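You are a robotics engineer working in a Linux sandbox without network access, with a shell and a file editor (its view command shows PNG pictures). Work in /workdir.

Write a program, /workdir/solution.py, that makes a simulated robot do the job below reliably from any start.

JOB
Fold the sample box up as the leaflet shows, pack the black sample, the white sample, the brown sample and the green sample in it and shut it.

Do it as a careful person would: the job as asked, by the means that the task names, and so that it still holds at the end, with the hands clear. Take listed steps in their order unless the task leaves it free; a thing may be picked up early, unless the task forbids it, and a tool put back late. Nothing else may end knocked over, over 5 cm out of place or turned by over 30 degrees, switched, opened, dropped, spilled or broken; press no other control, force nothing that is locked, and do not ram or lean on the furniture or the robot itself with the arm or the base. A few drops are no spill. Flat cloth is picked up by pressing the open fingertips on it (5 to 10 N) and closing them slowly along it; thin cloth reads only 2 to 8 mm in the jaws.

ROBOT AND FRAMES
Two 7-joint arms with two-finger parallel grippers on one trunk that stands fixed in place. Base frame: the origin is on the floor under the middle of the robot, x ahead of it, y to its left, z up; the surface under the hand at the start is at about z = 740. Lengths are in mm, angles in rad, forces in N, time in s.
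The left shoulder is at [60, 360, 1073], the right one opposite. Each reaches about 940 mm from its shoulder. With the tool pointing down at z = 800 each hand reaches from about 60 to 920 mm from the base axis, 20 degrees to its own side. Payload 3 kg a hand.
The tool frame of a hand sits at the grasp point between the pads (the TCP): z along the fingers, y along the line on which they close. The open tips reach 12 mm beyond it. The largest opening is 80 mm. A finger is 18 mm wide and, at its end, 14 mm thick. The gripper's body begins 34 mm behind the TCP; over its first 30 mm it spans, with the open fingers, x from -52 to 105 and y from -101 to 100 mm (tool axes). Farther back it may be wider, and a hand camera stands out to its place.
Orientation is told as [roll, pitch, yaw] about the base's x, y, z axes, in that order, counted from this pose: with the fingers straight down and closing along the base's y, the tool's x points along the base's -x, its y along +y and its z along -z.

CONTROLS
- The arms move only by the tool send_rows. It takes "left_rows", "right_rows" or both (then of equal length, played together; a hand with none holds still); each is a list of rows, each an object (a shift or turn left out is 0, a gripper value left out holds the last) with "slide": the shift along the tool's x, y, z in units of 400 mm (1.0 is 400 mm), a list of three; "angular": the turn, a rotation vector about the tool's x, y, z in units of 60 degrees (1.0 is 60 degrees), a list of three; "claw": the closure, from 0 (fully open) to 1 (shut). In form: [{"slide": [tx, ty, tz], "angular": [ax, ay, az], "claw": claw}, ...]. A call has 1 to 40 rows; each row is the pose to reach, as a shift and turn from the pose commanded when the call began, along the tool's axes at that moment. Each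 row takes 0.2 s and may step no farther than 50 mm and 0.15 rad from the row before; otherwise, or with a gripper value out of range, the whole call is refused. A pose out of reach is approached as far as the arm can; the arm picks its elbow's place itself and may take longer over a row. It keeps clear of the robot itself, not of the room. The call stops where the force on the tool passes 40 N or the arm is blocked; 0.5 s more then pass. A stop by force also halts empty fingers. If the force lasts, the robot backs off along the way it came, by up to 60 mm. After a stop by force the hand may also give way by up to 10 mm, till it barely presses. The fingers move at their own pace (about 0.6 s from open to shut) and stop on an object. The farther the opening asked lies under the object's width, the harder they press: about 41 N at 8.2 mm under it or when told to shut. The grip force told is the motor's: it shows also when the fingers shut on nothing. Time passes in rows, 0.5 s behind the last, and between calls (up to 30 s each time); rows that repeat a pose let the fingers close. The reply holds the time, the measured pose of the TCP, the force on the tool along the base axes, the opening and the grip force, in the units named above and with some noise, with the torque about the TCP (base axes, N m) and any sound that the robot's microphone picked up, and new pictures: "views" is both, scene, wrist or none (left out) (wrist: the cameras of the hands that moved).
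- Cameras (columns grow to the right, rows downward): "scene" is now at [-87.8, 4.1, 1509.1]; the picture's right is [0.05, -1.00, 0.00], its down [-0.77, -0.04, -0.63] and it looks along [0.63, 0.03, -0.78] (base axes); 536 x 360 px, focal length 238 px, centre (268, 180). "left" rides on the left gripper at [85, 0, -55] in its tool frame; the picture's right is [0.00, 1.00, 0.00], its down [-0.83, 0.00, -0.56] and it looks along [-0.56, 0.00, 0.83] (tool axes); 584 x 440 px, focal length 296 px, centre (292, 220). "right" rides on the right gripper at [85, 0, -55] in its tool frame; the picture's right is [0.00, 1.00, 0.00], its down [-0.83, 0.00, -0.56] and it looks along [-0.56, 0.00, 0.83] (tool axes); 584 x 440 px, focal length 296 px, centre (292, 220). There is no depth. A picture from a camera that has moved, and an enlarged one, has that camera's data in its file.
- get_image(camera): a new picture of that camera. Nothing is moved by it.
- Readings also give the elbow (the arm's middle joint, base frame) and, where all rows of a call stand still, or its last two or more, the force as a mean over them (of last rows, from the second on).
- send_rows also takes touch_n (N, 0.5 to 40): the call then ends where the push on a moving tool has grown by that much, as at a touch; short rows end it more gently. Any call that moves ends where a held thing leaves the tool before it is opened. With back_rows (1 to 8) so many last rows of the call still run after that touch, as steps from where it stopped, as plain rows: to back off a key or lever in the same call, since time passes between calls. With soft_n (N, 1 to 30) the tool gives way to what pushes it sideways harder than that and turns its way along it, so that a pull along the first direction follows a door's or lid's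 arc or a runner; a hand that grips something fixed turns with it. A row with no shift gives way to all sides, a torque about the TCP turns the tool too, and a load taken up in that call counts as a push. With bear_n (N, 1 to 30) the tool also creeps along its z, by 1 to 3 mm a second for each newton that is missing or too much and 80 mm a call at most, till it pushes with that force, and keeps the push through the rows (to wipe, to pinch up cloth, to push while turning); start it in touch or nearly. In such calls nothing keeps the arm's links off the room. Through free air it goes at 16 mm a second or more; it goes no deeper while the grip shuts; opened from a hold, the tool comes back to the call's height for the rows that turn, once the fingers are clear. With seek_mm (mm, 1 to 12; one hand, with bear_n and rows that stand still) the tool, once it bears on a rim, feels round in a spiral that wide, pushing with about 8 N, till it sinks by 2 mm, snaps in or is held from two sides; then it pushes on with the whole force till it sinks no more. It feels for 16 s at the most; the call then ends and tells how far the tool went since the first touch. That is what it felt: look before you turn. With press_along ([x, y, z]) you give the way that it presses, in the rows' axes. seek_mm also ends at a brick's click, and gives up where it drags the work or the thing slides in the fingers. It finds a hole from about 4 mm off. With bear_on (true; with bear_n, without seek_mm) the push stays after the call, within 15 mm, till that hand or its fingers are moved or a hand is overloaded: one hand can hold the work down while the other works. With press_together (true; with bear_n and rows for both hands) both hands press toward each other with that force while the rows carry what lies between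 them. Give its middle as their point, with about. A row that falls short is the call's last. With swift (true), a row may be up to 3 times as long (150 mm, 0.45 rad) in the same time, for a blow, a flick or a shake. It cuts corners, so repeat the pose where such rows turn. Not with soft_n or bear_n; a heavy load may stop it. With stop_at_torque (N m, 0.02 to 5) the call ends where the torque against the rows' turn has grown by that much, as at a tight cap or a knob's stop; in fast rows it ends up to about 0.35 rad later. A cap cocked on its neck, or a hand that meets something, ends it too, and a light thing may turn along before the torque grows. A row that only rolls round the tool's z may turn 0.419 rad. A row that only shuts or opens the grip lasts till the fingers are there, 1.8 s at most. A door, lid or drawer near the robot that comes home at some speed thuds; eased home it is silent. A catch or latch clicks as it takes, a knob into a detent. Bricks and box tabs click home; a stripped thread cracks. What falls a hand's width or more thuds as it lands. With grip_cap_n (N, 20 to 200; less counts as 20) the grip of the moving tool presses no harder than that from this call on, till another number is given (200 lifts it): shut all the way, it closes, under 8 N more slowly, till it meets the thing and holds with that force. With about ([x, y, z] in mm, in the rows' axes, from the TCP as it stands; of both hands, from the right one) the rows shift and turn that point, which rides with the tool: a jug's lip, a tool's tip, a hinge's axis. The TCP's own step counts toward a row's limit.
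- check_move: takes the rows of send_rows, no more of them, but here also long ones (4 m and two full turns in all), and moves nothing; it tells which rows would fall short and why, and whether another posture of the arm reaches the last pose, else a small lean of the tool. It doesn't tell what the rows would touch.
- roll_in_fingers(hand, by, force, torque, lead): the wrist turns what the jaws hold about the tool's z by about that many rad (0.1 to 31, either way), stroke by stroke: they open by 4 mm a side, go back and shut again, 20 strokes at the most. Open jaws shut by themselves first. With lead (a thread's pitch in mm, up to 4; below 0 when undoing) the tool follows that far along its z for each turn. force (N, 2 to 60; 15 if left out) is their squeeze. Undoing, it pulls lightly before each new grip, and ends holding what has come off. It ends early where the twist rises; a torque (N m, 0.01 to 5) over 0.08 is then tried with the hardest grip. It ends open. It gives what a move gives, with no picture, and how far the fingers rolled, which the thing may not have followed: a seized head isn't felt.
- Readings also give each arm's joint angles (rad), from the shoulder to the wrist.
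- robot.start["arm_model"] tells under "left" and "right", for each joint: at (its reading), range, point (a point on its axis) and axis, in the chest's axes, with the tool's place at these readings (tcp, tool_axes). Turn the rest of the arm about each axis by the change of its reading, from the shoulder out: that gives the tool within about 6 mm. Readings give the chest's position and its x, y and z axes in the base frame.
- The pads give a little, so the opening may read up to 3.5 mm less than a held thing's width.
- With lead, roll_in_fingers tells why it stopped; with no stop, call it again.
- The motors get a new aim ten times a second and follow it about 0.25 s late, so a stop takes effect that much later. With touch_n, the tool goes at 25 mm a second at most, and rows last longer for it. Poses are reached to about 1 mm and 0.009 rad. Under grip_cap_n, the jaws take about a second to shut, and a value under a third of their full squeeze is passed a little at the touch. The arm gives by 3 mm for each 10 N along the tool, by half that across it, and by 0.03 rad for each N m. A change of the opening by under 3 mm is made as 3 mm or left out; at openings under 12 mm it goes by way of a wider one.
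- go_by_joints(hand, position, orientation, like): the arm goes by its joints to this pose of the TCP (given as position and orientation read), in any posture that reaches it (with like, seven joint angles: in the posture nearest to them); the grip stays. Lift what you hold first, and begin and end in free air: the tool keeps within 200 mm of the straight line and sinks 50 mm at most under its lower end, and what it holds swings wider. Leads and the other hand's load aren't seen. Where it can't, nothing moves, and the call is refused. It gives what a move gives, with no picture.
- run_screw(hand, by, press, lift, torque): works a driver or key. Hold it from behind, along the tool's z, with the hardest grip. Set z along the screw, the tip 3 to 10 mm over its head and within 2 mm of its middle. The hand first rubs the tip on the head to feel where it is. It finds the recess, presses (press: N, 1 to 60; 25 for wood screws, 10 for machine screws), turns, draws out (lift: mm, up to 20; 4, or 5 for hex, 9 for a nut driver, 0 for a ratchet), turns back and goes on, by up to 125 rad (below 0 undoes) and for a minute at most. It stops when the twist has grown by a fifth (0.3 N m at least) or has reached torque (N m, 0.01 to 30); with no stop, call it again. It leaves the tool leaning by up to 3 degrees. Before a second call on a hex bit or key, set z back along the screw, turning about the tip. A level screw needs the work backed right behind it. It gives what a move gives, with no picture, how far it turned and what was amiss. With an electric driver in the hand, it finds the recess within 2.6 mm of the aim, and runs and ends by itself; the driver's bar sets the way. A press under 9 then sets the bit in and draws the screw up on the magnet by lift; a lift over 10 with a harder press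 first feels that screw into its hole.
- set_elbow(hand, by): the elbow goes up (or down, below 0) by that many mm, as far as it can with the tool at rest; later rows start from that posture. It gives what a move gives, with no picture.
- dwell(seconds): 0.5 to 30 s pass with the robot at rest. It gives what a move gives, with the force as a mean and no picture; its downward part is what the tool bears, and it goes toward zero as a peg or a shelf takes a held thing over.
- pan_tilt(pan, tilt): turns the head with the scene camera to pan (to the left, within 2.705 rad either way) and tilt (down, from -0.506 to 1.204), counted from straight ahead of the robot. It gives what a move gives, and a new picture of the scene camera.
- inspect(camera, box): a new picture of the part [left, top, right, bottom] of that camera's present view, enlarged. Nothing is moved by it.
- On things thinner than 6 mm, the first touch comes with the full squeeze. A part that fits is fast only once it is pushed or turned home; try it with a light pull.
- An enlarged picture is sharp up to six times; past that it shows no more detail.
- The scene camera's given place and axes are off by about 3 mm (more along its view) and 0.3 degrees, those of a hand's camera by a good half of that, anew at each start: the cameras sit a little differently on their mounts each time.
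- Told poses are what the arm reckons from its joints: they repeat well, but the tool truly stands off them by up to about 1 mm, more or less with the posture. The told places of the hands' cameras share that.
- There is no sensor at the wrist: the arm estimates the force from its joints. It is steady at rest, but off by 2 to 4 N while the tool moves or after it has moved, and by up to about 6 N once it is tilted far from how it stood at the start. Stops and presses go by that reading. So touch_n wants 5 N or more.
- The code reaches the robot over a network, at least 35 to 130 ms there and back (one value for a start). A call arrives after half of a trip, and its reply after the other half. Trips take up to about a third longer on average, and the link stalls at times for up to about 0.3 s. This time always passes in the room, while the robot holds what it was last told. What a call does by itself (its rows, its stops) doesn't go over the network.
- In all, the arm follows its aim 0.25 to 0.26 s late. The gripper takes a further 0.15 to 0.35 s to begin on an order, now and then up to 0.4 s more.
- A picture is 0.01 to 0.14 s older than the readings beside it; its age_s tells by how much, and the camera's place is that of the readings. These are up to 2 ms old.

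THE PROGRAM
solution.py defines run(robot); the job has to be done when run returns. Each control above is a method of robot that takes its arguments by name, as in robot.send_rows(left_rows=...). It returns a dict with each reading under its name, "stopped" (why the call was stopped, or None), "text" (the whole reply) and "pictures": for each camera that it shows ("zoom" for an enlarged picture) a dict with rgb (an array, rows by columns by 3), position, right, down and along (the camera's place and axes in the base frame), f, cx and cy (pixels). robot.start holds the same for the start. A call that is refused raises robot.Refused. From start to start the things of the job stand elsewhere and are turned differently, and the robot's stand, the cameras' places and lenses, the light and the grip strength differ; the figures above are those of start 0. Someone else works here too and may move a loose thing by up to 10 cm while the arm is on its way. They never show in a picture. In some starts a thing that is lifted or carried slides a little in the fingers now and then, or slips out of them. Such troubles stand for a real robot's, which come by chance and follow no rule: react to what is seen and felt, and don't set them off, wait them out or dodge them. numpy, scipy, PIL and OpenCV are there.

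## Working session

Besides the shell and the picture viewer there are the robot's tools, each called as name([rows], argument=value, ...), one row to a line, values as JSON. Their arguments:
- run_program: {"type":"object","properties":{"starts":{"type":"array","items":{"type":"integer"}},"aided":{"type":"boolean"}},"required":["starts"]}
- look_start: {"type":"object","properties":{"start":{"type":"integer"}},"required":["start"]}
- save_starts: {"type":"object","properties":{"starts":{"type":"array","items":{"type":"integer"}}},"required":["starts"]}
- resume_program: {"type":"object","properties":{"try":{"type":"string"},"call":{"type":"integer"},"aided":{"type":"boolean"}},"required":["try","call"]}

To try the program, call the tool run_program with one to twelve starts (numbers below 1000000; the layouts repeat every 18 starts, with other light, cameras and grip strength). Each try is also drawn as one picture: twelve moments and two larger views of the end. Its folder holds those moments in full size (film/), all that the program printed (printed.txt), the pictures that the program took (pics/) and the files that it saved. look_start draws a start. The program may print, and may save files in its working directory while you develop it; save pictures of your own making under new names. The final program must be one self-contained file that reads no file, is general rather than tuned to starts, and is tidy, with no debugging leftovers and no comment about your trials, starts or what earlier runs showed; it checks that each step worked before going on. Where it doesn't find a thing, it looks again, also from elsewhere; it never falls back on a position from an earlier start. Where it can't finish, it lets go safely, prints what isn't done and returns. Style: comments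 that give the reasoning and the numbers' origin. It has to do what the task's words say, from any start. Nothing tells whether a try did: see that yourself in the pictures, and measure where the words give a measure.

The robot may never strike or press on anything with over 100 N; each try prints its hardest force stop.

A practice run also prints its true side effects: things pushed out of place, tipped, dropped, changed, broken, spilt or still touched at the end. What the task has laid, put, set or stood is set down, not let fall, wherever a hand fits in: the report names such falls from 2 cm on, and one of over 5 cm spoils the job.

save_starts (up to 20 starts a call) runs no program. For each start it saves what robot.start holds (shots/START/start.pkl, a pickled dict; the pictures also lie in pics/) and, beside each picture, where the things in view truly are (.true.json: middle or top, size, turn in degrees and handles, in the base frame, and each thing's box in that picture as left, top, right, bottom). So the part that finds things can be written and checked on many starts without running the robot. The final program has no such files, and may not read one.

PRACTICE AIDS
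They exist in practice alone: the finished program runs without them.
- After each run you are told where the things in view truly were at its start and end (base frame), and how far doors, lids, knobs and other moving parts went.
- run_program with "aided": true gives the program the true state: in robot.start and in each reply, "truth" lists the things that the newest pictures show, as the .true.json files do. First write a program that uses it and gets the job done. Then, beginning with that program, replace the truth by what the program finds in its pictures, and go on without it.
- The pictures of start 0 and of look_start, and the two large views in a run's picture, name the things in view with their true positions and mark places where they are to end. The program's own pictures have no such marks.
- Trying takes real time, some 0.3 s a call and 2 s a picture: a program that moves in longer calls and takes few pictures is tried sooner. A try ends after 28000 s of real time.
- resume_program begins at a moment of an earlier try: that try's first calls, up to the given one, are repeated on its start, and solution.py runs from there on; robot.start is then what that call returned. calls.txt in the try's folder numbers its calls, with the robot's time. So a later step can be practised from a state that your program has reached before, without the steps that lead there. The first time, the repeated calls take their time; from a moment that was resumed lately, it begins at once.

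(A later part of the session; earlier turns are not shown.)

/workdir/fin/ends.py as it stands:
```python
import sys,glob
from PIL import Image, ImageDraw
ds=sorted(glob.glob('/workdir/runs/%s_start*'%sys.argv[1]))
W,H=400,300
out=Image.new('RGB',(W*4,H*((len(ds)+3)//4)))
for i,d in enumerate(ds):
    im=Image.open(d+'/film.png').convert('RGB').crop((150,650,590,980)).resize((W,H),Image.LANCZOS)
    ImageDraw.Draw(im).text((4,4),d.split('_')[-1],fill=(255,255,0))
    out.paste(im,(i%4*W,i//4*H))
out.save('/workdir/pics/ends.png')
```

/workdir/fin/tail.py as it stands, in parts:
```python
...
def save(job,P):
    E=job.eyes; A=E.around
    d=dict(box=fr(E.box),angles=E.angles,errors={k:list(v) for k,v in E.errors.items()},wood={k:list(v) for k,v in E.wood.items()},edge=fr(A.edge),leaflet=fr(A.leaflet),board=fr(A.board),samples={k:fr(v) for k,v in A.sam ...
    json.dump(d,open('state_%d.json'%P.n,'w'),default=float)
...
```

run_program(starts=[146,147,148,149,150,151,152,153,154,155,156,157])

```text
start 146: the program ran to its end; ended at 977 s after 560 calls; force stops 3, the hardest at 42 N; side effects: none; picture: runs/117_start146/film.png
truly, at the start (base frame, mm): sample box middle [479.0, 182.0, 741.0], turned -101.0 degrees; sample middle [340.0, -150.0, 762.0], turned -81.0 degrees; sample box inside top [481.0, 181.0, 743.0], turned -101.0 degrees; sample middle [417.0, -143.0, 762.0], turned -88.0 degrees; sample middle [495.0, -135.0, 762.0], turned -86.0 degrees; sample middle [573.0, -128.0, 762.0], turned -79.0 degrees; sample box back wall middle [581.0, 161.0, 741.0], turned to -0.0 degrees (shut 90.0, open 0.0); sample board middle [456.0, -139.0, 746.0], turned -84.0 degrees; sample box lid middle [677.0, 142.0, 741.0], turned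 to 0.0 degrees (shut 90.0, open 0.0); sample box left back ear middle [604.0, 282.0, 741.0], turned to 0.0 degrees (shut 90.0, open 0.0); sample box left lid wing middle [702.0, 253.0, 741.0], turned to 0.0 degrees (shut 90.0, open 0.0); sample box left side middle [503.0, 302.0, 741.0], turned to 0.0 degrees (shut 90.0, open 0.0); sample box right back ear middle [556.0, 41.0, 741.0], turned to 0.0 degrees (shut 90.0, open 0.0); sample box lid flap middle [768.0, 124.0, 741.0], turned to 0.0 degrees (shut 90.0, open 0.0); sample box right lid wing middle [657.0, 30.0, 741.0], turned to 0.0 degrees (shut 90.0, open 0.0); sample box right side middle [455.0, 61.0, 741.0], turned to 0.0 degrees (shut 90.0, open 0.0)
truly, at the end (base frame, mm): sample box inside top [442.0, 46.0, 743.0], turned -82.0 degrees; box leaflet middle [755.0, 552.0, 873.0], turned -109.0 degrees; sample box left side middle [427.0, 146.0, 763.0], turned to 89.4 degrees (shut 90.0, open 0.0); drop cloth middle [779.0, -389.0, 765.0], its own corners [[858.0, -486.0, 747.0], [811.0, -392.0, 741.0], [860.0, -312.0, 780.0], [696.0, -386.0, 743.0]], 16% lying open
truly, parts that move: sample box back wall turns from 90 (shut) to 0 (open) degrees: -0 at the start, -0.9 to 90.6 on the way, 90.6 at the end; sample box lid turns from 90 (shut) to 0 (open) degrees: 0 at the start, 0 to 92.2 on the way, 92.2 at the end; sample box left back ear turns from 90 (shut) to 0 (open) degrees: 0 at the start, -21.7 to 152 on the way, 90.1 at the end; sample box left lid wing turns from 90 (shut) to 0 (open) degrees: 0 at the start, 0 to 100.6 on the way, 87.4 at the end; sample box left side turns from 90 (shut) to 0 (open) degrees: 0 at the start, 0 to 143.7 on the way, 89.4 at the end; sample box right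 back ear turns from 90 (shut) to 0 (open) degrees: 0 at the start, -17.7 to 151.6 on the way, 89.5 at the end; sample box lid flap turns from 90 (shut) to 0 (open) degrees: 0 at the start, 0 to 169.8 on the way, 101.9 at the end; sample box right lid wing turns from 90 (shut) to 0 (open) degrees: 0 at the start, 0 to 101.8 on the way, 86.6 at the end
Trouble with the left ears: stopped in row 11 (right hand): the force on the tool passed its limit at 40 N (the readings are from after the stop); the commanded pose is now the measured one
Trouble with the front wall: stopped in row 4 (left hand): the force on the tool passed its limit at 42 N (the readings are from after the stop); the commanded pose is now the measured one
Trouble with the front wall: stopped in row 2 (left hand): the force on the tool passed its limit at 40 N (the readings are from after the stop); the commanded pose is now the measured one

start 147: the program ran to its end; ended at 832 s after 491 calls; force stops 0; side effects: none; picture: runs/117_start147/film.png
truly, at the start (base frame, mm): sample box middle [504.0, 85.0, 741.0], turned -96.0 degrees; sample middle [681.0, -192.0, 762.0], turned 82.0 degrees; sample box inside top [505.0, 85.0, 743.0], turned -96.0 degrees; sample middle [605.0, -178.0, 762.0], turned 75.0 degrees; sample middle [528.0, -163.0, 762.0], turned 77.0 degrees; sample middle [452.0, -148.0, 762.0], turned 84.0 degrees; sample box left side middle [516.0, 208.0, 741.0], turned to 0.0 degrees (shut 90.0, open 0.0); sample box left back ear middle [618.0, 197.0, 741.0], turned to 0.0 degrees (shut 90.0, open 0.0); sample box left front ear middle [411.0, 218.0, 741.0], turned to -0.0 degrees (shut 90.0, open 0.0); sample box back wall middle [606.0,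 75.0, 741.0], turned to -0.0 degrees (shut 90.0, open 0.0); sample box front wall middle [401.0, 95.0, 741.0], turned to -0.0 degrees (shut 90.0, open 0.0); sample box wall top middle [376.0, 97.0, 741.0], turned to -0.0 degrees (shut 90.0, open 0.0); sample box left lid wing middle [718.0, 178.0, 741.0], turned to 0.0 degrees (shut 90.0, open 0.0); sample box inner wall middle [352.0, 100.0, 741.0], turned to 0.0 degrees (shut 90.0, open 0.0); sample board middle [567.0, -170.0, 746.0], turned 79.0 degrees; sample box lid middle [704.0, 65.0, 741.0], turned to 0.0 degrees (shut 90.0, open 0.0)
truly, at the end (base frame, mm): sample box inside top [456.0, 17.0, 743.0], turned -78.0 degrees; box leaflet middle [728.0, 483.0, 873.0], turned -81.0 degrees
truly, parts that move: sample box left side turns from 90 (shut) to 0 (open) degrees: 0 at the start, 0 to 142.9 on the way, 89.3 at the end; sample box left back ear turns from 90 (shut) to 0 (open) degrees: 0 at the start, -19.6 to 145.3 on the way, 90 at the end; sample box left front ear turns from 90 (shut) to 0 (open) degrees: -0 at the start, -19.6 to 148 on the way, 89.5 at the end; sample box back wall turns from 90 (shut) to 0 (open) degrees: -0 at the start, -0.9 to 90.6 on the way, 90.5 at the end; sample box front wall turns from 90 (shut) to 0 (open) degrees: -0 at the start, -0 to 90.7 on the way, 89.4 at the end; sample box wall top turns from 90 (shut) to 0 (open) degrees: -0 at the start, -0 to 98.5 on the way, 80.5 at the end; sample box left lid wing turns from 90 (shut) to 0 (open) degrees: 0 at the start, 0 to 101.5 on the way, 87.4 at the end; sample box inner wall turns from 90 (shut) to 0 (open) degrees: 0 at the start, 0 to 109.6 on the way, 98.4 at the end
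Trouble with the front wall: a hand cannot reach its place

start 148: the program ran to its end; ended at 874 s after 482 calls; force stops 0; side effects: none; picture: runs/117_start148/film.png
truly, at the start (base frame, mm): sample box middle [528.0, 37.0, 741.0], turned -85.0 degrees; sample middle [778.0, -335.0, 762.0], turned 60.0 degrees; sample box inside top [530.0, 37.0, 743.0], turned -85.0 degrees; sample middle [712.0, -292.0, 762.0], turned 53.0 degrees; sample middle [647.0, -250.0, 762.0], turned 55.0 degrees; sample middle [581.0, -207.0, 762.0], turned 62.0 degrees; sample box front wall middle [425.0, 27.0, 741.0], turned to -0.0 degrees (shut 90.0, open 0.0); sample box left side middle [516.0, 159.0, 741.0], turned to 0.0 degrees (shut 90.0, open 0.0); sample box wall top middle [401.0, 24.0, 741.0], turned to -0.0 degrees (shut 90.0, open 0.0); sample box left front ear middle [412.0, 149.0, 741.0], turned to -0.0 degrees (shut 90.0, open 0.0); sample box inner wall middle [376.0, 22.0, 741.0], turned to 0.0 degrees (shut 90.0, open 0.0); sample box back wall middle [631.0, 46.0, 741.0], turned to -0.0 degrees (shut 90.0, open 0.0); sample box left back ear middle [619.0, 169.0, 741.0], turned to 0.0 degrees (shut 90.0, open 0.0); sample box right side middle [540.0, -86.0, 741.0], turned to 0.0 degrees (shut 90.0, open 0.0); sample box right front ear middle [435.0, -96.0, 741.0], turned to -0.0 degrees (shut 90.0, open 0.0); sample box right back ear middle [642.0, -76.0, 741.0], turned to 0.0 degrees (shut 90.0, open 0.0)
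truly, at the end (base frame, mm): sample box inside top [435.0, -44.0, 743.0], turned -77.0 degrees; box leaflet middle [726.0, 421.0, 873.0], turned -86.0 degrees; sample board middle [680.0, -271.0, 746.0], turned 57.0 degrees
truly, parts that move: sample box front wall turns from 90 (shut) to 0 (open) degrees: -0 at the start, -0 to 91 on the way, 89.5 at the end; sample box left side turns from 90 (shut) to 0 (open) degrees: 0 at the start, 0 to 142.9 on the way, 89.7 at the end; sample box wall top turns from 90 (shut) to 0 (open) degrees: -0 at the start, -1 to 98.4 on the way, 78.2 at the end; sample box left front ear turns from 90 (shut) to 0 (open) degrees: -0 at the start, -19.4 to 153.8 on the way, 89.6 at the end; sample box inner wall turns from 90 (shut) to 0 (open) degrees: 0 at the start, -0.7 to 107.7 on the way, 100.7 at the end; sample box back wall turns from 90 (shut) to 0 (open) degrees: -0 at the start, -0.5 to 88.7 on the way, 88.6 at the end; sample box left back ear turns from 90 (shut) to 0 (open) degrees: 0 at the start, -19.4 to 149.9 on the way, 89.4 at the end; sample box right side turns from 90 (shut) to 0 (open) degrees: 0 at the start, 0 to 143.8 on the way, 88.6 at the end

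start 149: the program ran to its end; ended at 895 s after 481 calls; force stops 0; side effects: none; picture: runs/117_start149/film.png
truly, at the start (base frame, mm): sample box middle [479.0, 236.0, 741.0], turned -106.0 degrees; sample middle [294.0, -75.0, 762.0], turned -68.0 degrees; sample box inside top [481.0, 236.0, 743.0], turned -106.0 degrees; sample middle [368.0, -50.0, 762.0], turned -75.0 degrees; sample middle [442.0, -25.0, 762.0], turned -73.0 degrees; sample middle [516.0, 0.0, 762.0], turned -66.0 degrees; sample box left back ear middle [612.0, 326.0, 741.0], turned to 0.0 degrees (shut 90.0, open 0.0); sample box left side middle [513.0, 355.0, 741.0], turned to 0.0 degrees (shut 90.0, open 0.0); sample box left lid wing middle [707.0, 289.0, 741.0], turned to 0.0 degrees (shut 90.0, open 0.0); sample box back wall middle [578.0, 208.0, 741.0], turned to -0.0 degrees (shut 90.0, open 0.0); sample box left front ear middle [412.0, 383.0, 741.0], turned to -0.0 degrees (shut 90.0, open 0.0); sample box lid middle [673.0, 181.0, 741.0], turned to 0.0 degrees (shut 90.0, open 0.0); box leaflet middle [716.0, 613.0, 873.0], turned -104.0 degrees; sample box front wall middle [380.0, 264.0, 741.0], turned to -0.0 degrees (shut 90.0, open 0.0); sample board middle [405.0, -38.0, 746.0], turned -71.0 degrees; sample box wall top middle [356.0, 271.0, 741.0], turned to -0.0 degrees (shut 90.0, open 0.0)
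truly, at the end (base frame, mm): sample box inside top [498.0, 144.0, 743.0], turned -99.0 degrees; box leaflet middle [716.0, 613.0, 873.0], turned -104.0 degrees; sample box left front ear middle [431.0, 230.0, 763.0], turned to 89.5 degrees (shut 90.0, open 0.0); sample box left side middle [512.0, 245.0, 763.0], turned to 89.9 degrees (shut 90.0, open 0.0); sample box left lid wing middle [514.0, 240.0, 765.0], turned to 87.5 degrees (shut 90.0, open 0.0); sample box wall top middle [419.0, 157.0, 785.0], turned to 80.2 degrees (shut 90.0, open 0.0); sample box left back ear middle [586.0, 208.0, 763.0], turned to 90.1 degrees (shut 90.0, open 0.0); sample box front wall middle [416.0, 157.0, 763.0], turned to 89.4 degrees (shut 90.0, open 0.0); sample box inner wall middle [423.0, 156.0, 765.0], turned to 98.7 degrees (shut 90.0, open 0.0); sample box lid flap middle [429.0, 155.0, 761.0], turned to 100.3 degrees (shut 90.0, open 0.0)
truly, parts that move: sample box left back ear turns from 90 (shut) to 0 (open) degrees: 0 at the start, -21.6 to 150.5 on the way, 90.1 at the end; sample box left side turns from 90 (shut) to 0 (open) degrees: 0 at the start, 0 to 143.7 on the way, 89.9 at the end; sample box left lid wing turns from 90 (shut) to 0 (open) degrees: 0 at the start, -0.1 to 100.6 on the way, 87.5 at the end; sample box back wall turns from 90 (shut) to 0 (open) degrees: -0 at the start, -1 to 90.6 on the way, 90.6 at the end; sample box left front ear turns from 90 (shut) to 0 (open) degrees: -0 at the start, -21.7 to 146.1 on the way, 89.5 at the end; sample box lid turns from 90 (shut) to 0 (open) degrees: 0 at the start, 0 to 92 on the way, 92 at the end; sample box front wall turns from 90 (shut) to 0 (open) degrees: -0 at the start, -0 to 90.7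 on the way, 89.4 at the end; sample box wall top turns from 90 (shut) to 0 (open) degrees: -0 at the start, -0 to 98.5 on the way, 80.2 at the end

start 150: the program ran to its end; ended at 860 s after 480 calls; force stops 0; side effects: none; picture: runs/117_start150/film.png
truly, at the start (base frame, mm): sample box middle [568.0, 156.0, 741.0], turned -97.0 degrees; sample middle [471.0, -169.0, 762.0], turned -76.0 degrees; sample box inside top [570.0, 156.0, 743.0], turned -97.0 degrees; sample middle [548.0, -153.0, 762.0], turned -83.0 degrees; sample middle [624.0, -138.0, 762.0], turned -81.0 degrees; sample middle [701.0, -123.0, 762.0], turned -74.0 degrees; sample box left side middle [583.0, 279.0, 741.0], turned to 0.0 degrees (shut 90.0, open 0.0); sample box left back ear middle [684.0, 267.0, 741.0], turned to 0.0 degrees (shut 90.0, open 0.0); sample box back wall middle [671.0, 144.0, 741.0], turned to -0.0 degrees (shut 90.0, open 0.0); sample box left front ear middle [478.0, 291.0, 741.0], turned to -0.0 degrees (shut 90.0, open 0.0); sample box front wall middle [466.0, 168.0, 741.0], turned to -0.0 degrees (shut 90.0, open 0.0); sample box left lid wing middle [784.0, 245.0, 741.0], turned to 0.0 degrees (shut 90.0, open 0.0); sample box wall top middle [441.0, 171.0, 741.0], turned to -0.0 degrees (shut 90.0, open 0.0); sample box lid middle [768.0, 133.0, 741.0], turned to 0.0 degrees (shut 90.0, open 0.0); sample box right side middle [554.0, 34.0, 741.0], turned to 0.0 degrees (shut 90.0, open 0.0); sample box inner wall middle [417.0, 174.0, 741.0], turned to -0.0 degrees (shut 90.0, open 0.0)
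truly, at the end (base frame, mm): sample box inside top [496.0, 111.0, 743.0], turned -90.0 degrees; sample box left side middle [495.0, 212.0, 763.0], turned to 89.8 degrees (shut 90.0, open 0.0); sample box left lid wing middle [498.0, 209.0, 764.0], turned to 87.5 degrees (shut 90.0, open 0.0); sample box left front ear middle [417.0, 186.0, 763.0], turned to 89.5 degrees (shut 90.0, open 0.0); sample box left back ear middle [573.0, 188.0, 763.0], turned to 90.0 degrees (shut 90.0, open 0.0)
truly, parts that move: sample box left side turns from 90 (shut) to 0 (open) degrees: 0 at the start, 0 to 142.6 on the way, 89.8 at the end; sample box left back ear turns from 90 (shut) to 0 (open) degrees: 0 at the start, -18.6 to 147.3 on the way, 90 at the end; sample box back wall turns from 90 (shut) to 0 (open) degrees: -0 at the start, -1 to 90.6 on the way, 90.6 at the end; sample box left front ear turns from 90 (shut) to 0 (open) degrees: -0 at the start, -18.6 to 149.5 on the way, 89.5 at the end; sample box front wall turns from 90 (shut) to 0 (open) degrees: -0 at the start, -0 to 90.9 on the way, 89.4 at the end; sample box left lid wing turns from 90 (shut) to 0 (open) degrees: 0 at the start, 0 to 102.4 on the way, 87.5 at the end; sample box wall top turns from 90 (shut) to 0 (open) degrees: -0 at the start, -0 to 98.7 on the way, 80.6 at the end; sample box lid turns from 90 (shut) to 0 (open) degrees: 0 at the start, 0 to 92.2 on the way, 92.2 at the end

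start 151: the program ran to its end; ended at 975 s after 542 calls; force stops 0; side effects: none; picture: runs/117_start151/film.png
truly, at the start (base frame, mm): sample box middle [602.0, 211.0, 741.0], turned -92.0 degrees; sample middle [648.0, -3.0, 762.0], turned 128.0 degrees; sample box inside top [604.0, 211.0, 743.0], turned -92.0 degrees; sample middle [584.0, -48.0, 762.0], turned 121.0 degrees; sample middle [520.0, -93.0, 762.0], turned 123.0 degrees; sample middle [456.0, -138.0, 762.0], turned 130.0 degrees; sample box left front ear middle [501.0, 337.0, 741.0], turned to -0.0 degrees (shut 90.0, open 0.0); sample box front wall middle [499.0, 214.0, 741.0], turned to -0.0 degrees (shut 90.0, open 0.0); sample box wall top middle [474.0, 215.0, 741.0], turned to -0.0 degrees (shut 90.0, open 0.0); sample box inner wall middle [450.0, 216.0, 741.0], turned to 0.0 degrees (shut 90.0, open 0.0); sample box left side middle [606.0, 334.0, 741.0], turned to 0.0 degrees (shut 90.0, open 0.0); sample box right front ear middle [493.0, 91.0, 741.0], turned to -0.0 degrees (shut 90.0, open 0.0); sample box left back ear middle [709.0, 331.0, 741.0], turned to 0.0 degrees (shut 90.0, open 0.0); sample board middle [552.0, -71.0, 746.0], turned 125.0 degrees; sample box back wall middle [705.0, 208.0, 741.0], turned to -0.0 degrees (shut 90.0, open 0.0); sample box right side middle [598.0, 88.0, 741.0], turned to 0.0 degrees (shut 90.0, open 0.0)
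truly, at the end (base frame, mm): sample box inside top [474.0, 199.0, 743.0], turned -91.0 degrees; sample box left side middle [473.0, 301.0, 763.0], turned to 89.9 degrees (shut 90.0, open 0.0); sample box left lid wing middle [476.0, 297.0, 765.0], turned to 87.5 degrees (shut 90.0, open 0.0); sample box left back ear middle [551.0, 276.0, 763.0], turned to 89.7 degrees (shut 90.0, open 0.0); sample box wall top middle [393.0, 200.0, 785.0], turned to 79.8 degrees (shut 90.0, open 0.0); sample box inner wall middle [397.0, 200.0, 765.0], turned to 99.1 degrees (shut 90.0, open 0.0); sample box front wall middle [390.0, 200.0, 763.0], turned to 89.4 degrees (shut 90.0, open 0.0); sample box lid flap middle [405.0, 200.0, 761.0], turned to 101.3 degrees (shut 90.0, open 0.0); sample box lid middle [477.0, 199.0, 781.0], turned to 92.3 degrees (shut 90.0, open 0.0); box leaflet middle [811.0, 617.0, 873.0], turned -88.0 degrees; sample box back wall middle [553.0, 198.0, 763.0], turned to 90.2 degrees (shut 90.0, open 0.0)
truly, parts that move: sample box left front ear turns from 90 (shut) to 0 (open) degrees: -0 at the start, -13.7 to 150.6 on the way, 89.6 at the end; sample box front wall turns from 90 (shut) to 0 (open) degrees: -0 at the start, -0 to 90.9 on the way, 89.4 at the end; sample box wall top turns from 90 (shut) to 0 (open) degrees: -0 at the start, -0 to 98.5 on the way, 79.8 at the end; sample box inner wall turns from 90 (shut) to 0 (open) degrees: 0 at the start, 0 to 108.8 on the way, 99.1 at the end; sample box left side turns from 90 (shut) to 0 (open) degrees: 0 at the start, 0 to 140.9 on the way, 89.9 at the end; sample box right front ear turns from 90 (shut) to 0 (open) degrees: -0 at the start, -13.1 to 150.5 on the way, 89.5 at the end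; sample box left back ear turns from 90 (shut) to 0 (open) degrees: 0 at the start, -13.6 to 143.6 on the way, 89.7 at the end; sample box back wall turns from 90 (shut) to 0 (open) degrees: -0 at the start, -1 to 90.4 on the way, 90.2 at the end

start 152: the program ran to its end; ended at 946 s after 521 calls; force stops 0; side effects: none; picture: runs/117_start152/film.png
truly, at the start (base frame, mm): sample box middle [525.0, 168.0, 741.0], turned -84.0 degrees; sample middle [606.0, -26.0, 762.0], turned 102.0 degrees; sample box inside top [527.0, 168.0, 743.0], turned -84.0 degrees; sample middle [529.0, -39.0, 762.0], turned 95.0 degrees; sample middle [452.0, -51.0, 762.0], turned 97.0 degrees; sample middle [374.0, -63.0, 762.0], turned 104.0 degrees; sample board middle [490.0, -45.0, 746.0], turned 99.0 degrees; sample box left back ear middle [614.0, 301.0, 741.0], turned to 0.0 degrees (shut 90.0, open 0.0); sample box left side middle [512.0, 290.0, 741.0], turned to 0.0 degrees (shut 90.0, open 0.0); sample box back wall middle [628.0, 179.0, 741.0], turned to -0.0 degrees (shut 90.0, open 0.0); drop cloth middle [829.0, -339.0, 765.0], its own corners [[908.0, -436.0, 747.0], [861.0, -342.0, 741.0], [910.0, -262.0, 780.0], [746.0, -336.0, 743.0]], 16% lying open; sample box left lid wing middle [716.0, 302.0, 741.0], turned to 0.0 degrees (shut 90.0, open 0.0); sample box left front ear middle [407.0, 279.0, 741.0], turned to -0.0 degrees (shut 90.0, open 0.0); sample box lid middle [725.0, 189.0, 741.0], turned to 0.0 degrees (shut 90.0, open 0.0); sample box front wall middle [422.0, 157.0, 741.0], turned to -0.0 degrees (shut 90.0, open 0.0); sample box right side middle [538.0, 45.0, 741.0], turned to 0.0 degrees (shut 90.0, open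 0.0)
truly, at the end (base frame, mm): sample box inside top [522.0, 159.0, 743.0], turned -98.0 degrees; box leaflet middle [711.0, 597.0, 873.0], turned -75.0 degrees; sample box left front ear middle [453.0, 244.0, 763.0], turned to 89.5 degrees (shut 90.0, open 0.0); sample box left side middle [535.0, 260.0, 763.0], turned to 89.7 degrees (shut 90.0, open 0.0); sample box left lid wing middle [537.0, 256.0, 765.0], turned to 87.5 degrees (shut 90.0, open 0.0); sample box wall top middle [442.0, 171.0, 785.0], turned to 80.9 degrees (shut 90.0, open 0.0); sample box front wall middle [439.0, 171.0, 763.0], turned to 89.4 degrees (shut 90.0, open 0.0); sample box inner wall middle [446.0, 170.0, 764.0], turned to 98.0 degrees (shut 90.0, open 0.0); sample box left back ear middle [609.0, 224.0, 763.0], turned to 90.0 degrees (shut 90.0, open 0.0); sample box lid flap middle [453.0, 169.0, 761.0], turned to 101.3 degrees (shut 90.0, open 0.0); sample box lid middle [524.0, 159.0, 781.0], turned to 91.9 degrees (shut 90.0, open 0.0)
truly, parts that move: sample box left back ear turns from 90 (shut) to 0 (open) degrees: 0 at the start, -17.2 to 146 on the way, 90 at the end; sample box left side turns from 90 (shut) to 0 (open) degrees: 0 at the start, 0 to 142.1 on the way, 89.7 at the end; sample box back wall turns from 90 (shut) to 0 (open) degrees: -0 at the start, -1 to 90.6 on the way, 90.6 at the end; sample box left lid wing turns from 90 (shut) to 0 (open) degrees: 0 at the start, -0.1 to 102.5 on the way, 87.5 at the end; sample box left front ear turns from 90 (shut) to 0 (open) degrees: -0 at the start, -17.2 to 148.5 on the way, 89.5 at the end; sample box lid turns from 90 (shut) to 0 (open) degrees: 0 at the start, 0 to 91.9 on the way, 91.9 at the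 end; sample box front wall turns from 90 (shut) to 0 (open) degrees: -0 at the start, -0 to 90.9 on the way, 89.4 at the end; sample box right side turns from 90 (shut) to 0 (open) degrees: 0 at the start, 0 to 139.4 on the way, 88.7 at the end
Trouble with the flap: a hand cannot reach its place

start 153: the program ran to its end; ended at 833 s after 478 calls; force stops 0; side effects: none; picture: runs/117_start153/film.png
truly, at the start (base frame, mm): sample box middle [544.0, 128.0, 741.0], turned -74.0 degrees; sample middle [562.0, -83.0, 762.0], turned -112.0 degrees; sample box inside top [545.0, 129.0, 743.0], turned -74.0 degrees; sample middle [633.0, -116.0, 762.0], turned -120.0 degrees; sample middle [703.0, -150.0, 762.0], turned -118.0 degrees; sample middle [774.0, -183.0, 762.0], turned -110.0 degrees; sample box left side middle [510.0, 247.0, 741.0], turned to 0.0 degrees (shut 90.0, open 0.0); sample box left back ear middle [609.0, 274.0, 741.0], turned to 0.0 degrees (shut 90.0, open 0.0); sample box back wall middle [643.0, 156.0, 741.0], turned to -0.0 degrees (shut 90.0, open 0.0); sample box left front ear middle [409.0, 218.0, 741.0], turned to -0.0 degrees (shut 90.0, open 0.0); sample box left lid wing middle [709.0, 293.0, 741.0], turned to 0.0 degrees (shut 90.0, open 0.0); sample box front wall middle [444.0, 100.0, 741.0], turned to -0.0 degrees (shut 90.0, open 0.0); sample box lid middle [737.0, 183.0, 741.0], turned to 0.0 degrees (shut 90.0, open 0.0); sample box wall top middle [420.0, 93.0, 741.0], turned to -0.0 degrees (shut 90.0, open 0.0); sample box right side middle [577.0, 10.0, 741.0], turned to 0.0 degrees (shut 90.0, open 0.0); sample box right back ear middle [676.0, 38.0, 741.0], turned to 0.0 degrees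 (shut 90.0, open 0.0)
truly, at the end (base frame, mm): sample box inside top [530.0, 80.0, 743.0], turned -100.0 degrees; box leaflet middle [750.0, 543.0, 873.0], turned -101.0 degrees; sample box left front ear middle [463.0, 167.0, 763.0], turned to 89.6 degrees (shut 90.0, open 0.0); sample box left side middle [545.0, 181.0, 763.0], turned to 90.0 degrees (shut 90.0, open 0.0); sample box left lid wing middle [547.0, 177.0, 765.0], turned to 87.5 degrees (shut 90.0, open 0.0)
truly, parts that move: sample box left side turns from 90 (shut) to 0 (open) degrees: 0 at the start, 0 to 143.6 on the way, 90 at the end; sample box left back ear turns from 90 (shut) to 0 (open) degrees: 0 at the start, -21.4 to 151.4 on the way, 90 at the end; sample box back wall turns from 90 (shut) to 0 (open) degrees: -0 at the start, -1 to 90.6 on the way, 90.6 at the end; sample box left front ear turns from 90 (shut) to 0 (open) degrees: -0 at the start, -21.5 to 148.5 on the way, 89.6 at the end; sample box left lid wing turns from 90 (shut) to 0 (open) degrees: 0 at the start, 0 to 101.8 on the way, 87.5 at the end; sample box front wall turns from 90 (shut) to 0 (open) degrees: -0 at the start, -0 to 90.6 on the way, 89.4 at the end; sample box lid turns from 90 (shut) to 0 (open) degrees: 0 at the start, 0 to 92 on the way, 92 at the end; sample box wall top turns from 90 (shut) to 0 (open) degrees: -0 at the start, -0 to 98.4 on the way, 79.9 at the end

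start 154: the program ran to its end; ended at 839 s after 479 calls; force stops 0; side effects: none; picture: runs/117_start154/film.png
truly, at the start (base frame, mm): sample box middle [567.0, 161.0, 741.0], turned -87.0 degrees; sample middle [600.0, -70.0, 762.0], turned -96.0 degrees; sample box inside top [569.0, 161.0, 743.0], turned -87.0 degrees; sample middle [678.0, -82.0, 762.0], turned -103.0 degrees; sample middle [755.0, -94.0, 762.0], turned -101.0 degrees; sample middle [832.0, -106.0, 762.0], turned -94.0 degrees; sample box front wall middle [464.0, 156.0, 741.0], turned to -0.0 degrees (shut 90.0, open 0.0); sample box wall top middle [439.0, 155.0, 741.0], turned to -0.0 degrees (shut 90.0, open 0.0); sample box inner wall middle [415.0, 154.0, 741.0], turned to 0.0 degrees (shut 90.0, open 0.0); sample box left front ear middle [456.0, 279.0, 741.0], turned to -0.0 degrees (shut 90.0, open 0.0); sample box left side middle [561.0, 284.0, 741.0], turned to 0.0 degrees (shut 90.0, open 0.0); sample box right front ear middle [468.0, 33.0, 741.0], turned to -0.0 degrees (shut 90.0, open 0.0); sample box right side middle [573.0, 38.0, 741.0], turned to 0.0 degrees (shut 90.0, open 0.0); sample box back wall middle [670.0, 166.0, 741.0], turned to -0.0 degrees (shut 90.0, open 0.0); sample box left back ear middle [664.0, 288.0, 741.0], turned to 0.0 degrees (shut 90.0, open 0.0); sample box right back ear middle [676.0, 43.0, 741.0], turned to 0.0 degrees (shut 90.0, open 0.0)
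truly, at the end (base frame, mm): sample box inside top [460.0, 150.0, 743.0], turned -92.0 degrees; sample box left side middle [462.0, 252.0, 763.0], turned to 90.0 degrees (shut 90.0, open 0.0); sample box left lid wing middle [465.0, 248.0, 764.0], turned to 87.5 degrees (shut 90.0, open 0.0); sample box left front ear middle [383.0, 227.0, 763.0], turned to 89.6 degrees (shut 90.0, open 0.0); sample box left back ear middle [540.0, 224.0, 763.0], turned to 90.0 degrees (shut 90.0, open 0.0); box leaflet middle [801.0, 545.0, 873.0], turned -78.0 degrees; sample box wall top middle [380.0, 153.0, 785.0], turned to 79.5 degrees (shut 90.0, open 0.0); sample box inner wall middle [384.0, 153.0, 765.0], turned to 99.4 degrees (shut 90.0, open 0.0); sample box front wall middle [377.0, 153.0, 763.0], turned to 89.4 degrees (shut 90.0, open 0.0); sample box lid middle [463.0, 150.0, 781.0], turned to 92.1 degrees (shut 90.0, open 0.0); sample box lid flap middle [391.0, 153.0, 760.0], turned to 100.8 degrees (shut 90.0, open 0.0)
truly, parts that move: sample box front wall turns from 90 (shut) to 0 (open) degrees: -0 at the start, -0 to 90.7 on the way, 89.4 at the end; sample box wall top turns from 90 (shut) to 0 (open) degrees: -0 at the start, -0 to 98.4 on the way, 79.5 at the end; sample box inner wall turns from 90 (shut) to 0 (open) degrees: 0 at the start, 0 to 108.8 on the way, 99.4 at the end; sample box left front ear turns from 90 (shut) to 0 (open) degrees: -0 at the start, -21.9 to 143.8 on the way, 89.6 at the end; sample box left side turns from 90 (shut) to 0 (open) degrees: 0 at the start, 0 to 143.8 on the way, 90 at the end; sample box right front ear turns from 90 (shut) to 0 (open) degrees: -0 at the start, -17.4 to 147.4 on the way, 89.5 at the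 end; sample box right side turns from 90 (shut) to 0 (open) degrees: 0 at the start, 0 to 142.1 on the way, 88.6 at the end; sample box back wall turns from 90 (shut) to 0 (open) degrees: -0 at the start, -1 to 90.6 on the way, 90.6 at the end

start 155: the program ran to its end; ended at 861 s after 485 calls; force stops 0; side effects: none; picture: runs/117_start155/film.png
truly, at the start (base frame, mm): sample box middle [594.0, 144.0, 741.0], turned -67.0 degrees; sample middle [674.0, -75.0, 762.0], turned 98.0 degrees; sample box inside top [596.0, 144.0, 743.0], turned -67.0 degrees; sample middle [596.0, -82.0, 762.0], turned 91.0 degrees; sample middle [518.0, -89.0, 762.0], turned 93.0 degrees; sample middle [440.0, -95.0, 762.0], turned 100.0 degrees; sample box left back ear middle [640.0, 297.0, 741.0], turned to 0.0 degrees (shut 90.0, open 0.0); sample box back wall middle [689.0, 184.0, 741.0], turned to -0.0 degrees (shut 90.0, open 0.0); sample box left side middle [546.0, 257.0, 741.0], turned to 0.0 degrees (shut 90.0, open 0.0); sample box left lid wing middle [737.0, 328.0, 741.0], turned to 0.0 degrees (shut 90.0, open 0.0); sample box lid middle [779.0, 223.0, 741.0], turned to 0.0 degrees (shut 90.0, open 0.0); sample board middle [557.0, -85.0, 746.0], turned 95.0 degrees; sample box left front ear middle [449.0, 215.0, 741.0], turned to -0.0 degrees (shut 90.0, open 0.0); sample box lid flap middle [865.0, 259.0, 741.0], turned to 0.0 degrees (shut 90.0, open 0.0); sample box right back ear middle [737.0, 71.0, 741.0], turned to 0.0 degrees (shut 90.0, open 0.0); sample box front wall middle [499.0, 103.0, 741.0], turned to -0.0 degrees (shut 90.0, open 0.0)
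truly, at the end (base frame, mm): sample box inside top [451.0, 186.0, 743.0], turned -89.0 degrees; sample box left side middle [447.0, 287.0, 763.0], turned to 89.8 degrees (shut 90.0, open 0.0); sample box left lid wing middle [450.0, 283.0, 764.0], turned to 87.5 degrees (shut 90.0, open 0.0); sample box left front ear middle [370.0, 258.0, 763.0], turned to 89.5 degrees (shut 90.0, open 0.0); sample box left back ear middle [526.0, 264.0, 763.0], turned to 90.0 degrees (shut 90.0, open 0.0); sample box wall top middle [371.0, 184.0, 785.0], turned to 80.3 degrees (shut 90.0, open 0.0); sample box lid middle [454.0, 186.0, 781.0], turned to 92.2 degrees (shut 90.0, open 0.0); sample box inner wall middle [375.0, 184.0, 765.0], turned to 98.6 degrees (shut 90.0, open 0.0); sample box front wall middle [368.0, 184.0, 763.0], turned to 89.4 degrees (shut 90.0, open 0.0); sample box lid flap middle [382.0, 184.0, 760.0], turned to 101.2 degrees (shut 90.0, open 0.0); sample box back wall middle [531.0, 187.0, 763.0], turned to 90.6 degrees (shut 90.0, open 0.0)
truly, parts that move: sample box left back ear turns from 90 (shut) to 0 (open) degrees: 0 at the start, -18.8 to 150.7 on the way, 90 at the end; sample box back wall turns from 90 (shut) to 0 (open) degrees: -0 at the start, -1 to 90.6 on the way, 90.6 at the end; sample box left side turns from 90 (shut) to 0 (open) degrees: 0 at the start, 0 to 142.7 on the way, 89.8 at the end; sample box left lid wing turns from 90 (shut) to 0 (open) degrees: 0 at the start, 0 to 101.7 on the way, 87.5 at the end; sample box lid turns from 90 (shut) to 0 (open) degrees: 0 at the start, 0 to 92.2 on the way, 92.2 at the end; sample box left front ear turns from 90 (shut) to 0 (open) degrees: -0 at the start, -18.8 to 148.9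 on the way, 89.5 at the end; sample box lid flap turns from 90 (shut) to 0 (open) degrees: 0 at the start, 0 to 168.6 on the way, 101.2 at the end; sample box right back ear turns from 90 (shut) to 0 (open) degrees: 0 at the start, -16 to 149.1 on the way, 89.9 at the end

start 156: the program ran to its end; ended at 837 s after 487 calls; force stops 0; side effects: none; picture: runs/117_start156/film.png
truly, at the start (base frame, mm): sample box middle [401.0, -12.0, 741.0], turned -84.0 degrees; sample middle [394.0, -269.0, 762.0], turned -78.0 degrees; sample box inside top [403.0, -11.0, 743.0], turned -84.0 degrees; sample middle [471.0, -257.0, 762.0], turned -85.0 degrees; sample middle [548.0, -245.0, 762.0], turned -83.0 degrees; sample middle [625.0, -233.0, 762.0], turned -76.0 degrees; sample board middle [510.0, -251.0, 746.0], turned -81.0 degrees; sample box lid middle [601.0, 8.0, 741.0], turned to 0.0 degrees (shut 90.0, open 0.0); sample box left lid wing middle [593.0, 121.0, 741.0], turned to 0.0 degrees (shut 90.0, open 0.0); sample box lid flap middle [694.0, 18.0, 741.0], turned to 0.0 degrees (shut 90.0, open 0.0); sample box back wall middle [504.0, -1.0, 741.0], turned to -0.0 degrees (shut 90.0, open 0.0); sample box left back ear middle [491.0, 121.0, 741.0], turned to 0.0 degrees (shut 90.0, open 0.0); sample box right lid wing middle [615.0, -104.0, 741.0], turned to 0.0 degrees (shut 90.0, open 0.0); sample box right back ear middle [515.0, -124.0, 741.0], turned to 0.0 degrees (shut 90.0, open 0.0); drop cloth middle [779.0, -539.0, 765.0], its own corners [[858.0, -636.0, 747.0], [811.0, -542.0, 741.0], [860.0, -462.0, 780.0], [696.0, -536.0, 743.0]], 16% lying open; sample box right side middle [413.0, -134.0, 741.0], turned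 to 0.0 degrees (shut 90.0, open 0.0)
truly, at the end (base frame, mm): sample box inside top [417.0, -68.0, 743.0], turned -79.0 degrees; sample board middle [510.0, -251.0, 746.0], turned -81.0 degrees; box leaflet middle [750.0, 383.0, 873.0], turned -95.0 degrees; drop cloth middle [779.0, -539.0, 765.0], its own corners [[858.0, -636.0, 747.0], [811.0, -542.0, 741.0], [860.0, -462.0, 780.0], [696.0, -536.0, 743.0]], 16% lying open; sample box right side middle [435.0, -168.0, 763.0], turned to 89.3 degrees (shut 90.0, open 0.0); sample box right lid wing middle [437.0, -164.0, 765.0], turned to 87.4 degrees (shut 90.0, open 0.0)
truly, parts that move: sample box lid turns from 90 (shut) to 0 (open) degrees: 0 at the start, 0 to 91.8 on the way, 91.8 at the end; sample box left lid wing turns from 90 (shut) to 0 (open) degrees: 0 at the start, -0.1 to 102.9 on the way, 87.5 at the end; sample box lid flap turns from 90 (shut) to 0 (open) degrees: 0 at the start, 0 to 166.3 on the way, 99.8 at the end; sample box back wall turns from 90 (shut) to 0 (open) degrees: -0 at the start, -0.9 to 90.6 on the way, 90.6 at the end; sample box left back ear turns from 90 (shut) to 0 (open) degrees: 0 at the start, -23.9 to 151.9 on the way, 90.1 at the end; sample box right lid wing turns from 90 (shut) to 0 (open) degrees: 0 at the start, 0 to 102.1 on the way, 87.4 at the end; sample box right back ear turns from 90 (shut) to 0 (open) degrees: 0 at the start, -20.3 to 147.9 on the way, 90.1 at the end; sample box right side turns from 90 (shut) to 0 (open) degrees: 0 at the start, 0 to 143.2 on the way, 89.3 at the end
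Trouble with the right side: a hand cannot reach its place

start 157: the program ran to its end; ended at 863 s after 501 calls; force stops 2, the hardest at 47 N; side effects: none; picture: runs/117_start157/film.png
truly, at the start (base frame, mm): sample box middle [498.0, 56.0, 741.0], turned -88.0 degrees; sample middle [594.0, -215.0, 762.0], turned 83.0 degrees; sample box inside top [500.0, 56.0, 743.0], turned -88.0 degrees; sample middle [517.0, -201.0, 762.0], turned 76.0 degrees; sample middle [441.0, -187.0, 762.0], turned 78.0 degrees; sample middle [364.0, -173.0, 762.0], turned 85.0 degrees; sample box left back ear middle [595.0, 183.0, 741.0], turned to 0.0 degrees (shut 90.0, open 0.0); sample box back wall middle [601.0, 61.0, 741.0], turned to -0.0 degrees (shut 90.0, open 0.0); sample box left side middle [493.0, 179.0, 741.0], turned to 0.0 degrees (shut 90.0, open 0.0); sample box left lid wing middle [697.0, 178.0, 741.0], turned to 0.0 degrees (shut 90.0, open 0.0); sample box lid middle [699.0, 65.0, 741.0], turned to 0.0 degrees (shut 90.0, open 0.0); sample board middle [479.0, -194.0, 746.0], turned 80.0 degrees; sample box left front ear middle [387.0, 174.0, 741.0], turned to -0.0 degrees (shut 90.0, open 0.0); sample box front wall middle [395.0, 52.0, 741.0], turned to -0.0 degrees (shut 90.0, open 0.0); sample box right back ear middle [606.0, -62.0, 741.0], turned to 0.0 degrees (shut 90.0, open 0.0); sample box right side middle [503.0, -67.0, 741.0], turned to 0.0 degrees (shut 90.0, open 0.0)
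truly, at the end (base frame, mm): sample box inside top [446.0, 9.0, 743.0], turned -98.0 degrees; box leaflet middle [757.0, 466.0, 873.0], turned -100.0 degrees; sample board middle [479.0, -194.0, 746.0], turned 80.0 degrees
truly, parts that move: sample box left back ear turns from 90 (shut) to 0 (open) degrees: 0 at the start, -22.7 to 150.9 on the way, 90.1 at the end; sample box back wall turns from 90 (shut) to 0 (open) degrees: -0 at the start, -0.9 to 90.6 on the way, 90.6 at the end; sample box left side turns from 90 (shut) to 0 (open) degrees: 0 at the start, 0 to 144.1 on the way, 89.9 at the end; sample box left lid wing turns from 90 (shut) to 0 (open) degrees: 0 at the start, 0 to 102.4 on the way, 87.5 at the end; sample box lid turns from 90 (shut) to 0 (open) degrees: 0 at the start, 0 to 92.1 on the way, 92.1 at the end; sample box left front ear turns from 90 (shut) to 0 (open) degrees: -0 at the start, -22.7 to 146.1 on the way, 89.5 at the end; sample box front wall turns from 90 (shut) to 0 (open) degrees: -0 at the start, -0 to 90.6 on the way, 89.4 at the end; sample box right back ear turns from 90 (shut) to 0 (open) degrees: 0 at the start, -16.6 to 149.3 on the way, 90.1 at the end
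Trouble with the white sample: stopped in row 13 (right hand): the force on the tool passed its limit at 40 N (the readings are from after the stop); the commanded pose is now the measured one
```

```bash
cd /workdir/fin; python3 ends.py 117; cd ../runs/117_start157; ls; ls pics | tail -50 | tr '\n' ' '; grep -n -i -E "stop|limit" calls.txt | tail -30 | cut -c1-220
```

```text
calls.txt
film
film.png
pics
printed.txt
solution.py
477_zoom.json 477_zoom.png 478_zoom.json 478_zoom.png 479_zoom.json 479_zoom.png 483_right.json 483_right.png 490_right.json 490_right.png 492_right.json 492_right.png 493_zoom.json 493_zoom.png 494_right.json 494_right.png 500_zoom.json 500_zoom.png 501_zoom.json 501_zoom.png 502_zoom.json 502_zoom.png 506_right.json 506_right.png 512_right.json 512_right.png 514_right.json 514_right.png 515_zoom.json 515_zoom.png 516_right.json 516_right.png 523_zoom.json 523_zoom.png 524_zoom.json 524_zoom.png 527_zoom.json 527_zoom.png 528_left.json 528_left.png 529_right.json 529_right.png 543_zoom.json 543_zoom.png 544_left.json 544_left.png 547_zoom.json 547_zoom.png 548_left.json 548_left.png 
```

View /workdir/pics/ends.png

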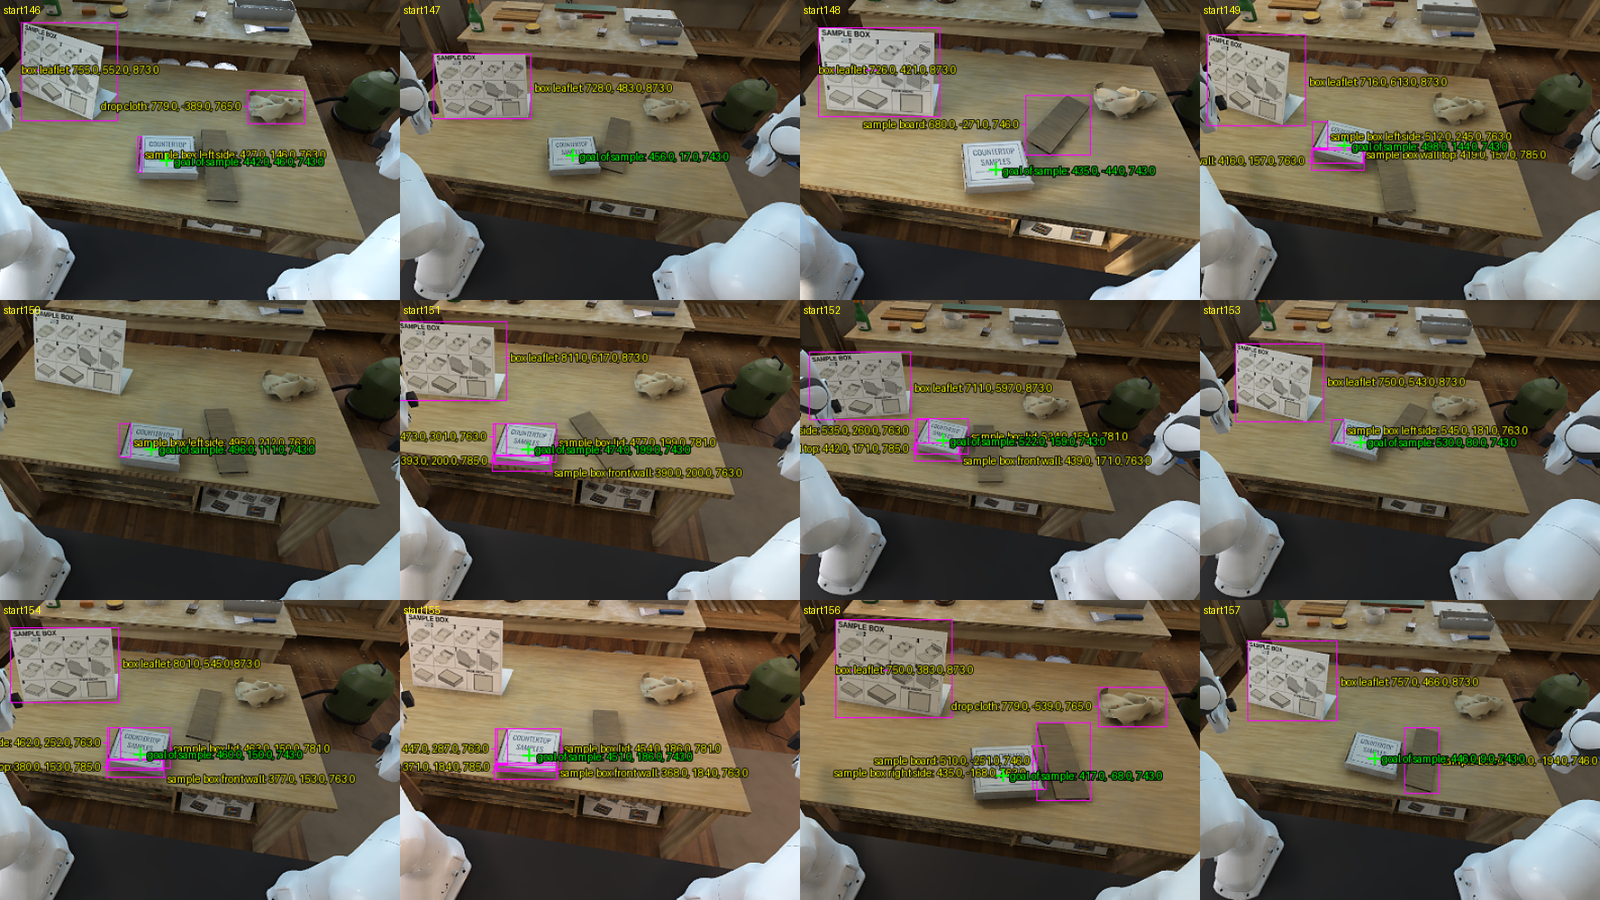

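```bash
cd /workdir/runs/117_start157; sed -n '375,425p' calls.txt | cut -c1-200; ls pics | grep -E "^4[2-8].*png" | tr '\n' ' '
```

```text
375 646.1 s send_rows
376 649.8 s send_rows
377 651.3 s send_rows
378 652.7 s send_rows
379 656.4 s send_rows
380 657.5 s go_by_joints
381 657.5 s inspect
382 657.6 s inspect
383 657.8 s inspect
384 658.0 s check_move
385 658.1 s check_move
386 660.8 s send_rows
387 660.9 s get_image
388 662.6 s send_rows
389 667.0 s send_rows
390 668.3 s send_rows
391 669.5 s send_rows
392 671.4 s send_rows
393 671.4 s get_image
394 673.0 s send_rows
395 673.0 s get_image
396 673.1 s inspect
397 673.2 s get_image
398 675.0 s send_rows
399 678.8 s send_rows
400 680.7 s send_rows
401 683.4 s send_rows
402 691.9 s send_rows
403 695.0 s send_rows
404 696.2 s send_rows
405 697.8 s send_rows
406 699.5 s send_rows
407 703.0 s send_rows
408 703.0 s inspect
409 703.1 s inspect
410 703.2 s inspect
411 703.5 s check_move
412 703.5 s check_move
413 707.0 s send_rows
414 707.1 s get_image
415 708.8 s send_rows
416 713.2 s send_rows
417 714.8 s send_rows
418 716.7 s send_rows
419 718.4 s send_rows
420 718.5 s get_image
421 720.0 s send_rows
422 720.1 s get_image
423 720.1 s inspect
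424 720.2 s get_image
425 722.1 s send_rows
425_zoom.png 426_zoom.png 427_zoom.png 431_right.png 438_right.png 440_right.png 441_zoom.png 442_right.png 453_zoom.png 454_zoom.png 455_zoom.png 460_right.png 466_right.png 468_right.png 469_zoom.png 470_right.png 477_zoom.png 478_zoom.png 479_zoom.png 483_right.png 
```

```bash
cd /workdir/runs/117_start157; python3 - <<'EOF'
from PIL import Image, ImageDraw
n=['431_right','438_right','440_right','442_right','453_zoom','460_right','466_right','470_right']
out=Image.new('RGB',(1600,600))
for i,k in enumerate(n):
    im=Image.open('pics/%s.png'%k).convert('RGB').resize((400,300)); ImageDraw.Draw(im).text((4,4),k,fill=(255,255,0)); out.paste(im,(i%4*400,i//4*300))
out.save('/workdir/pics/m157.png')
EOF
```

```text
(no output)
```

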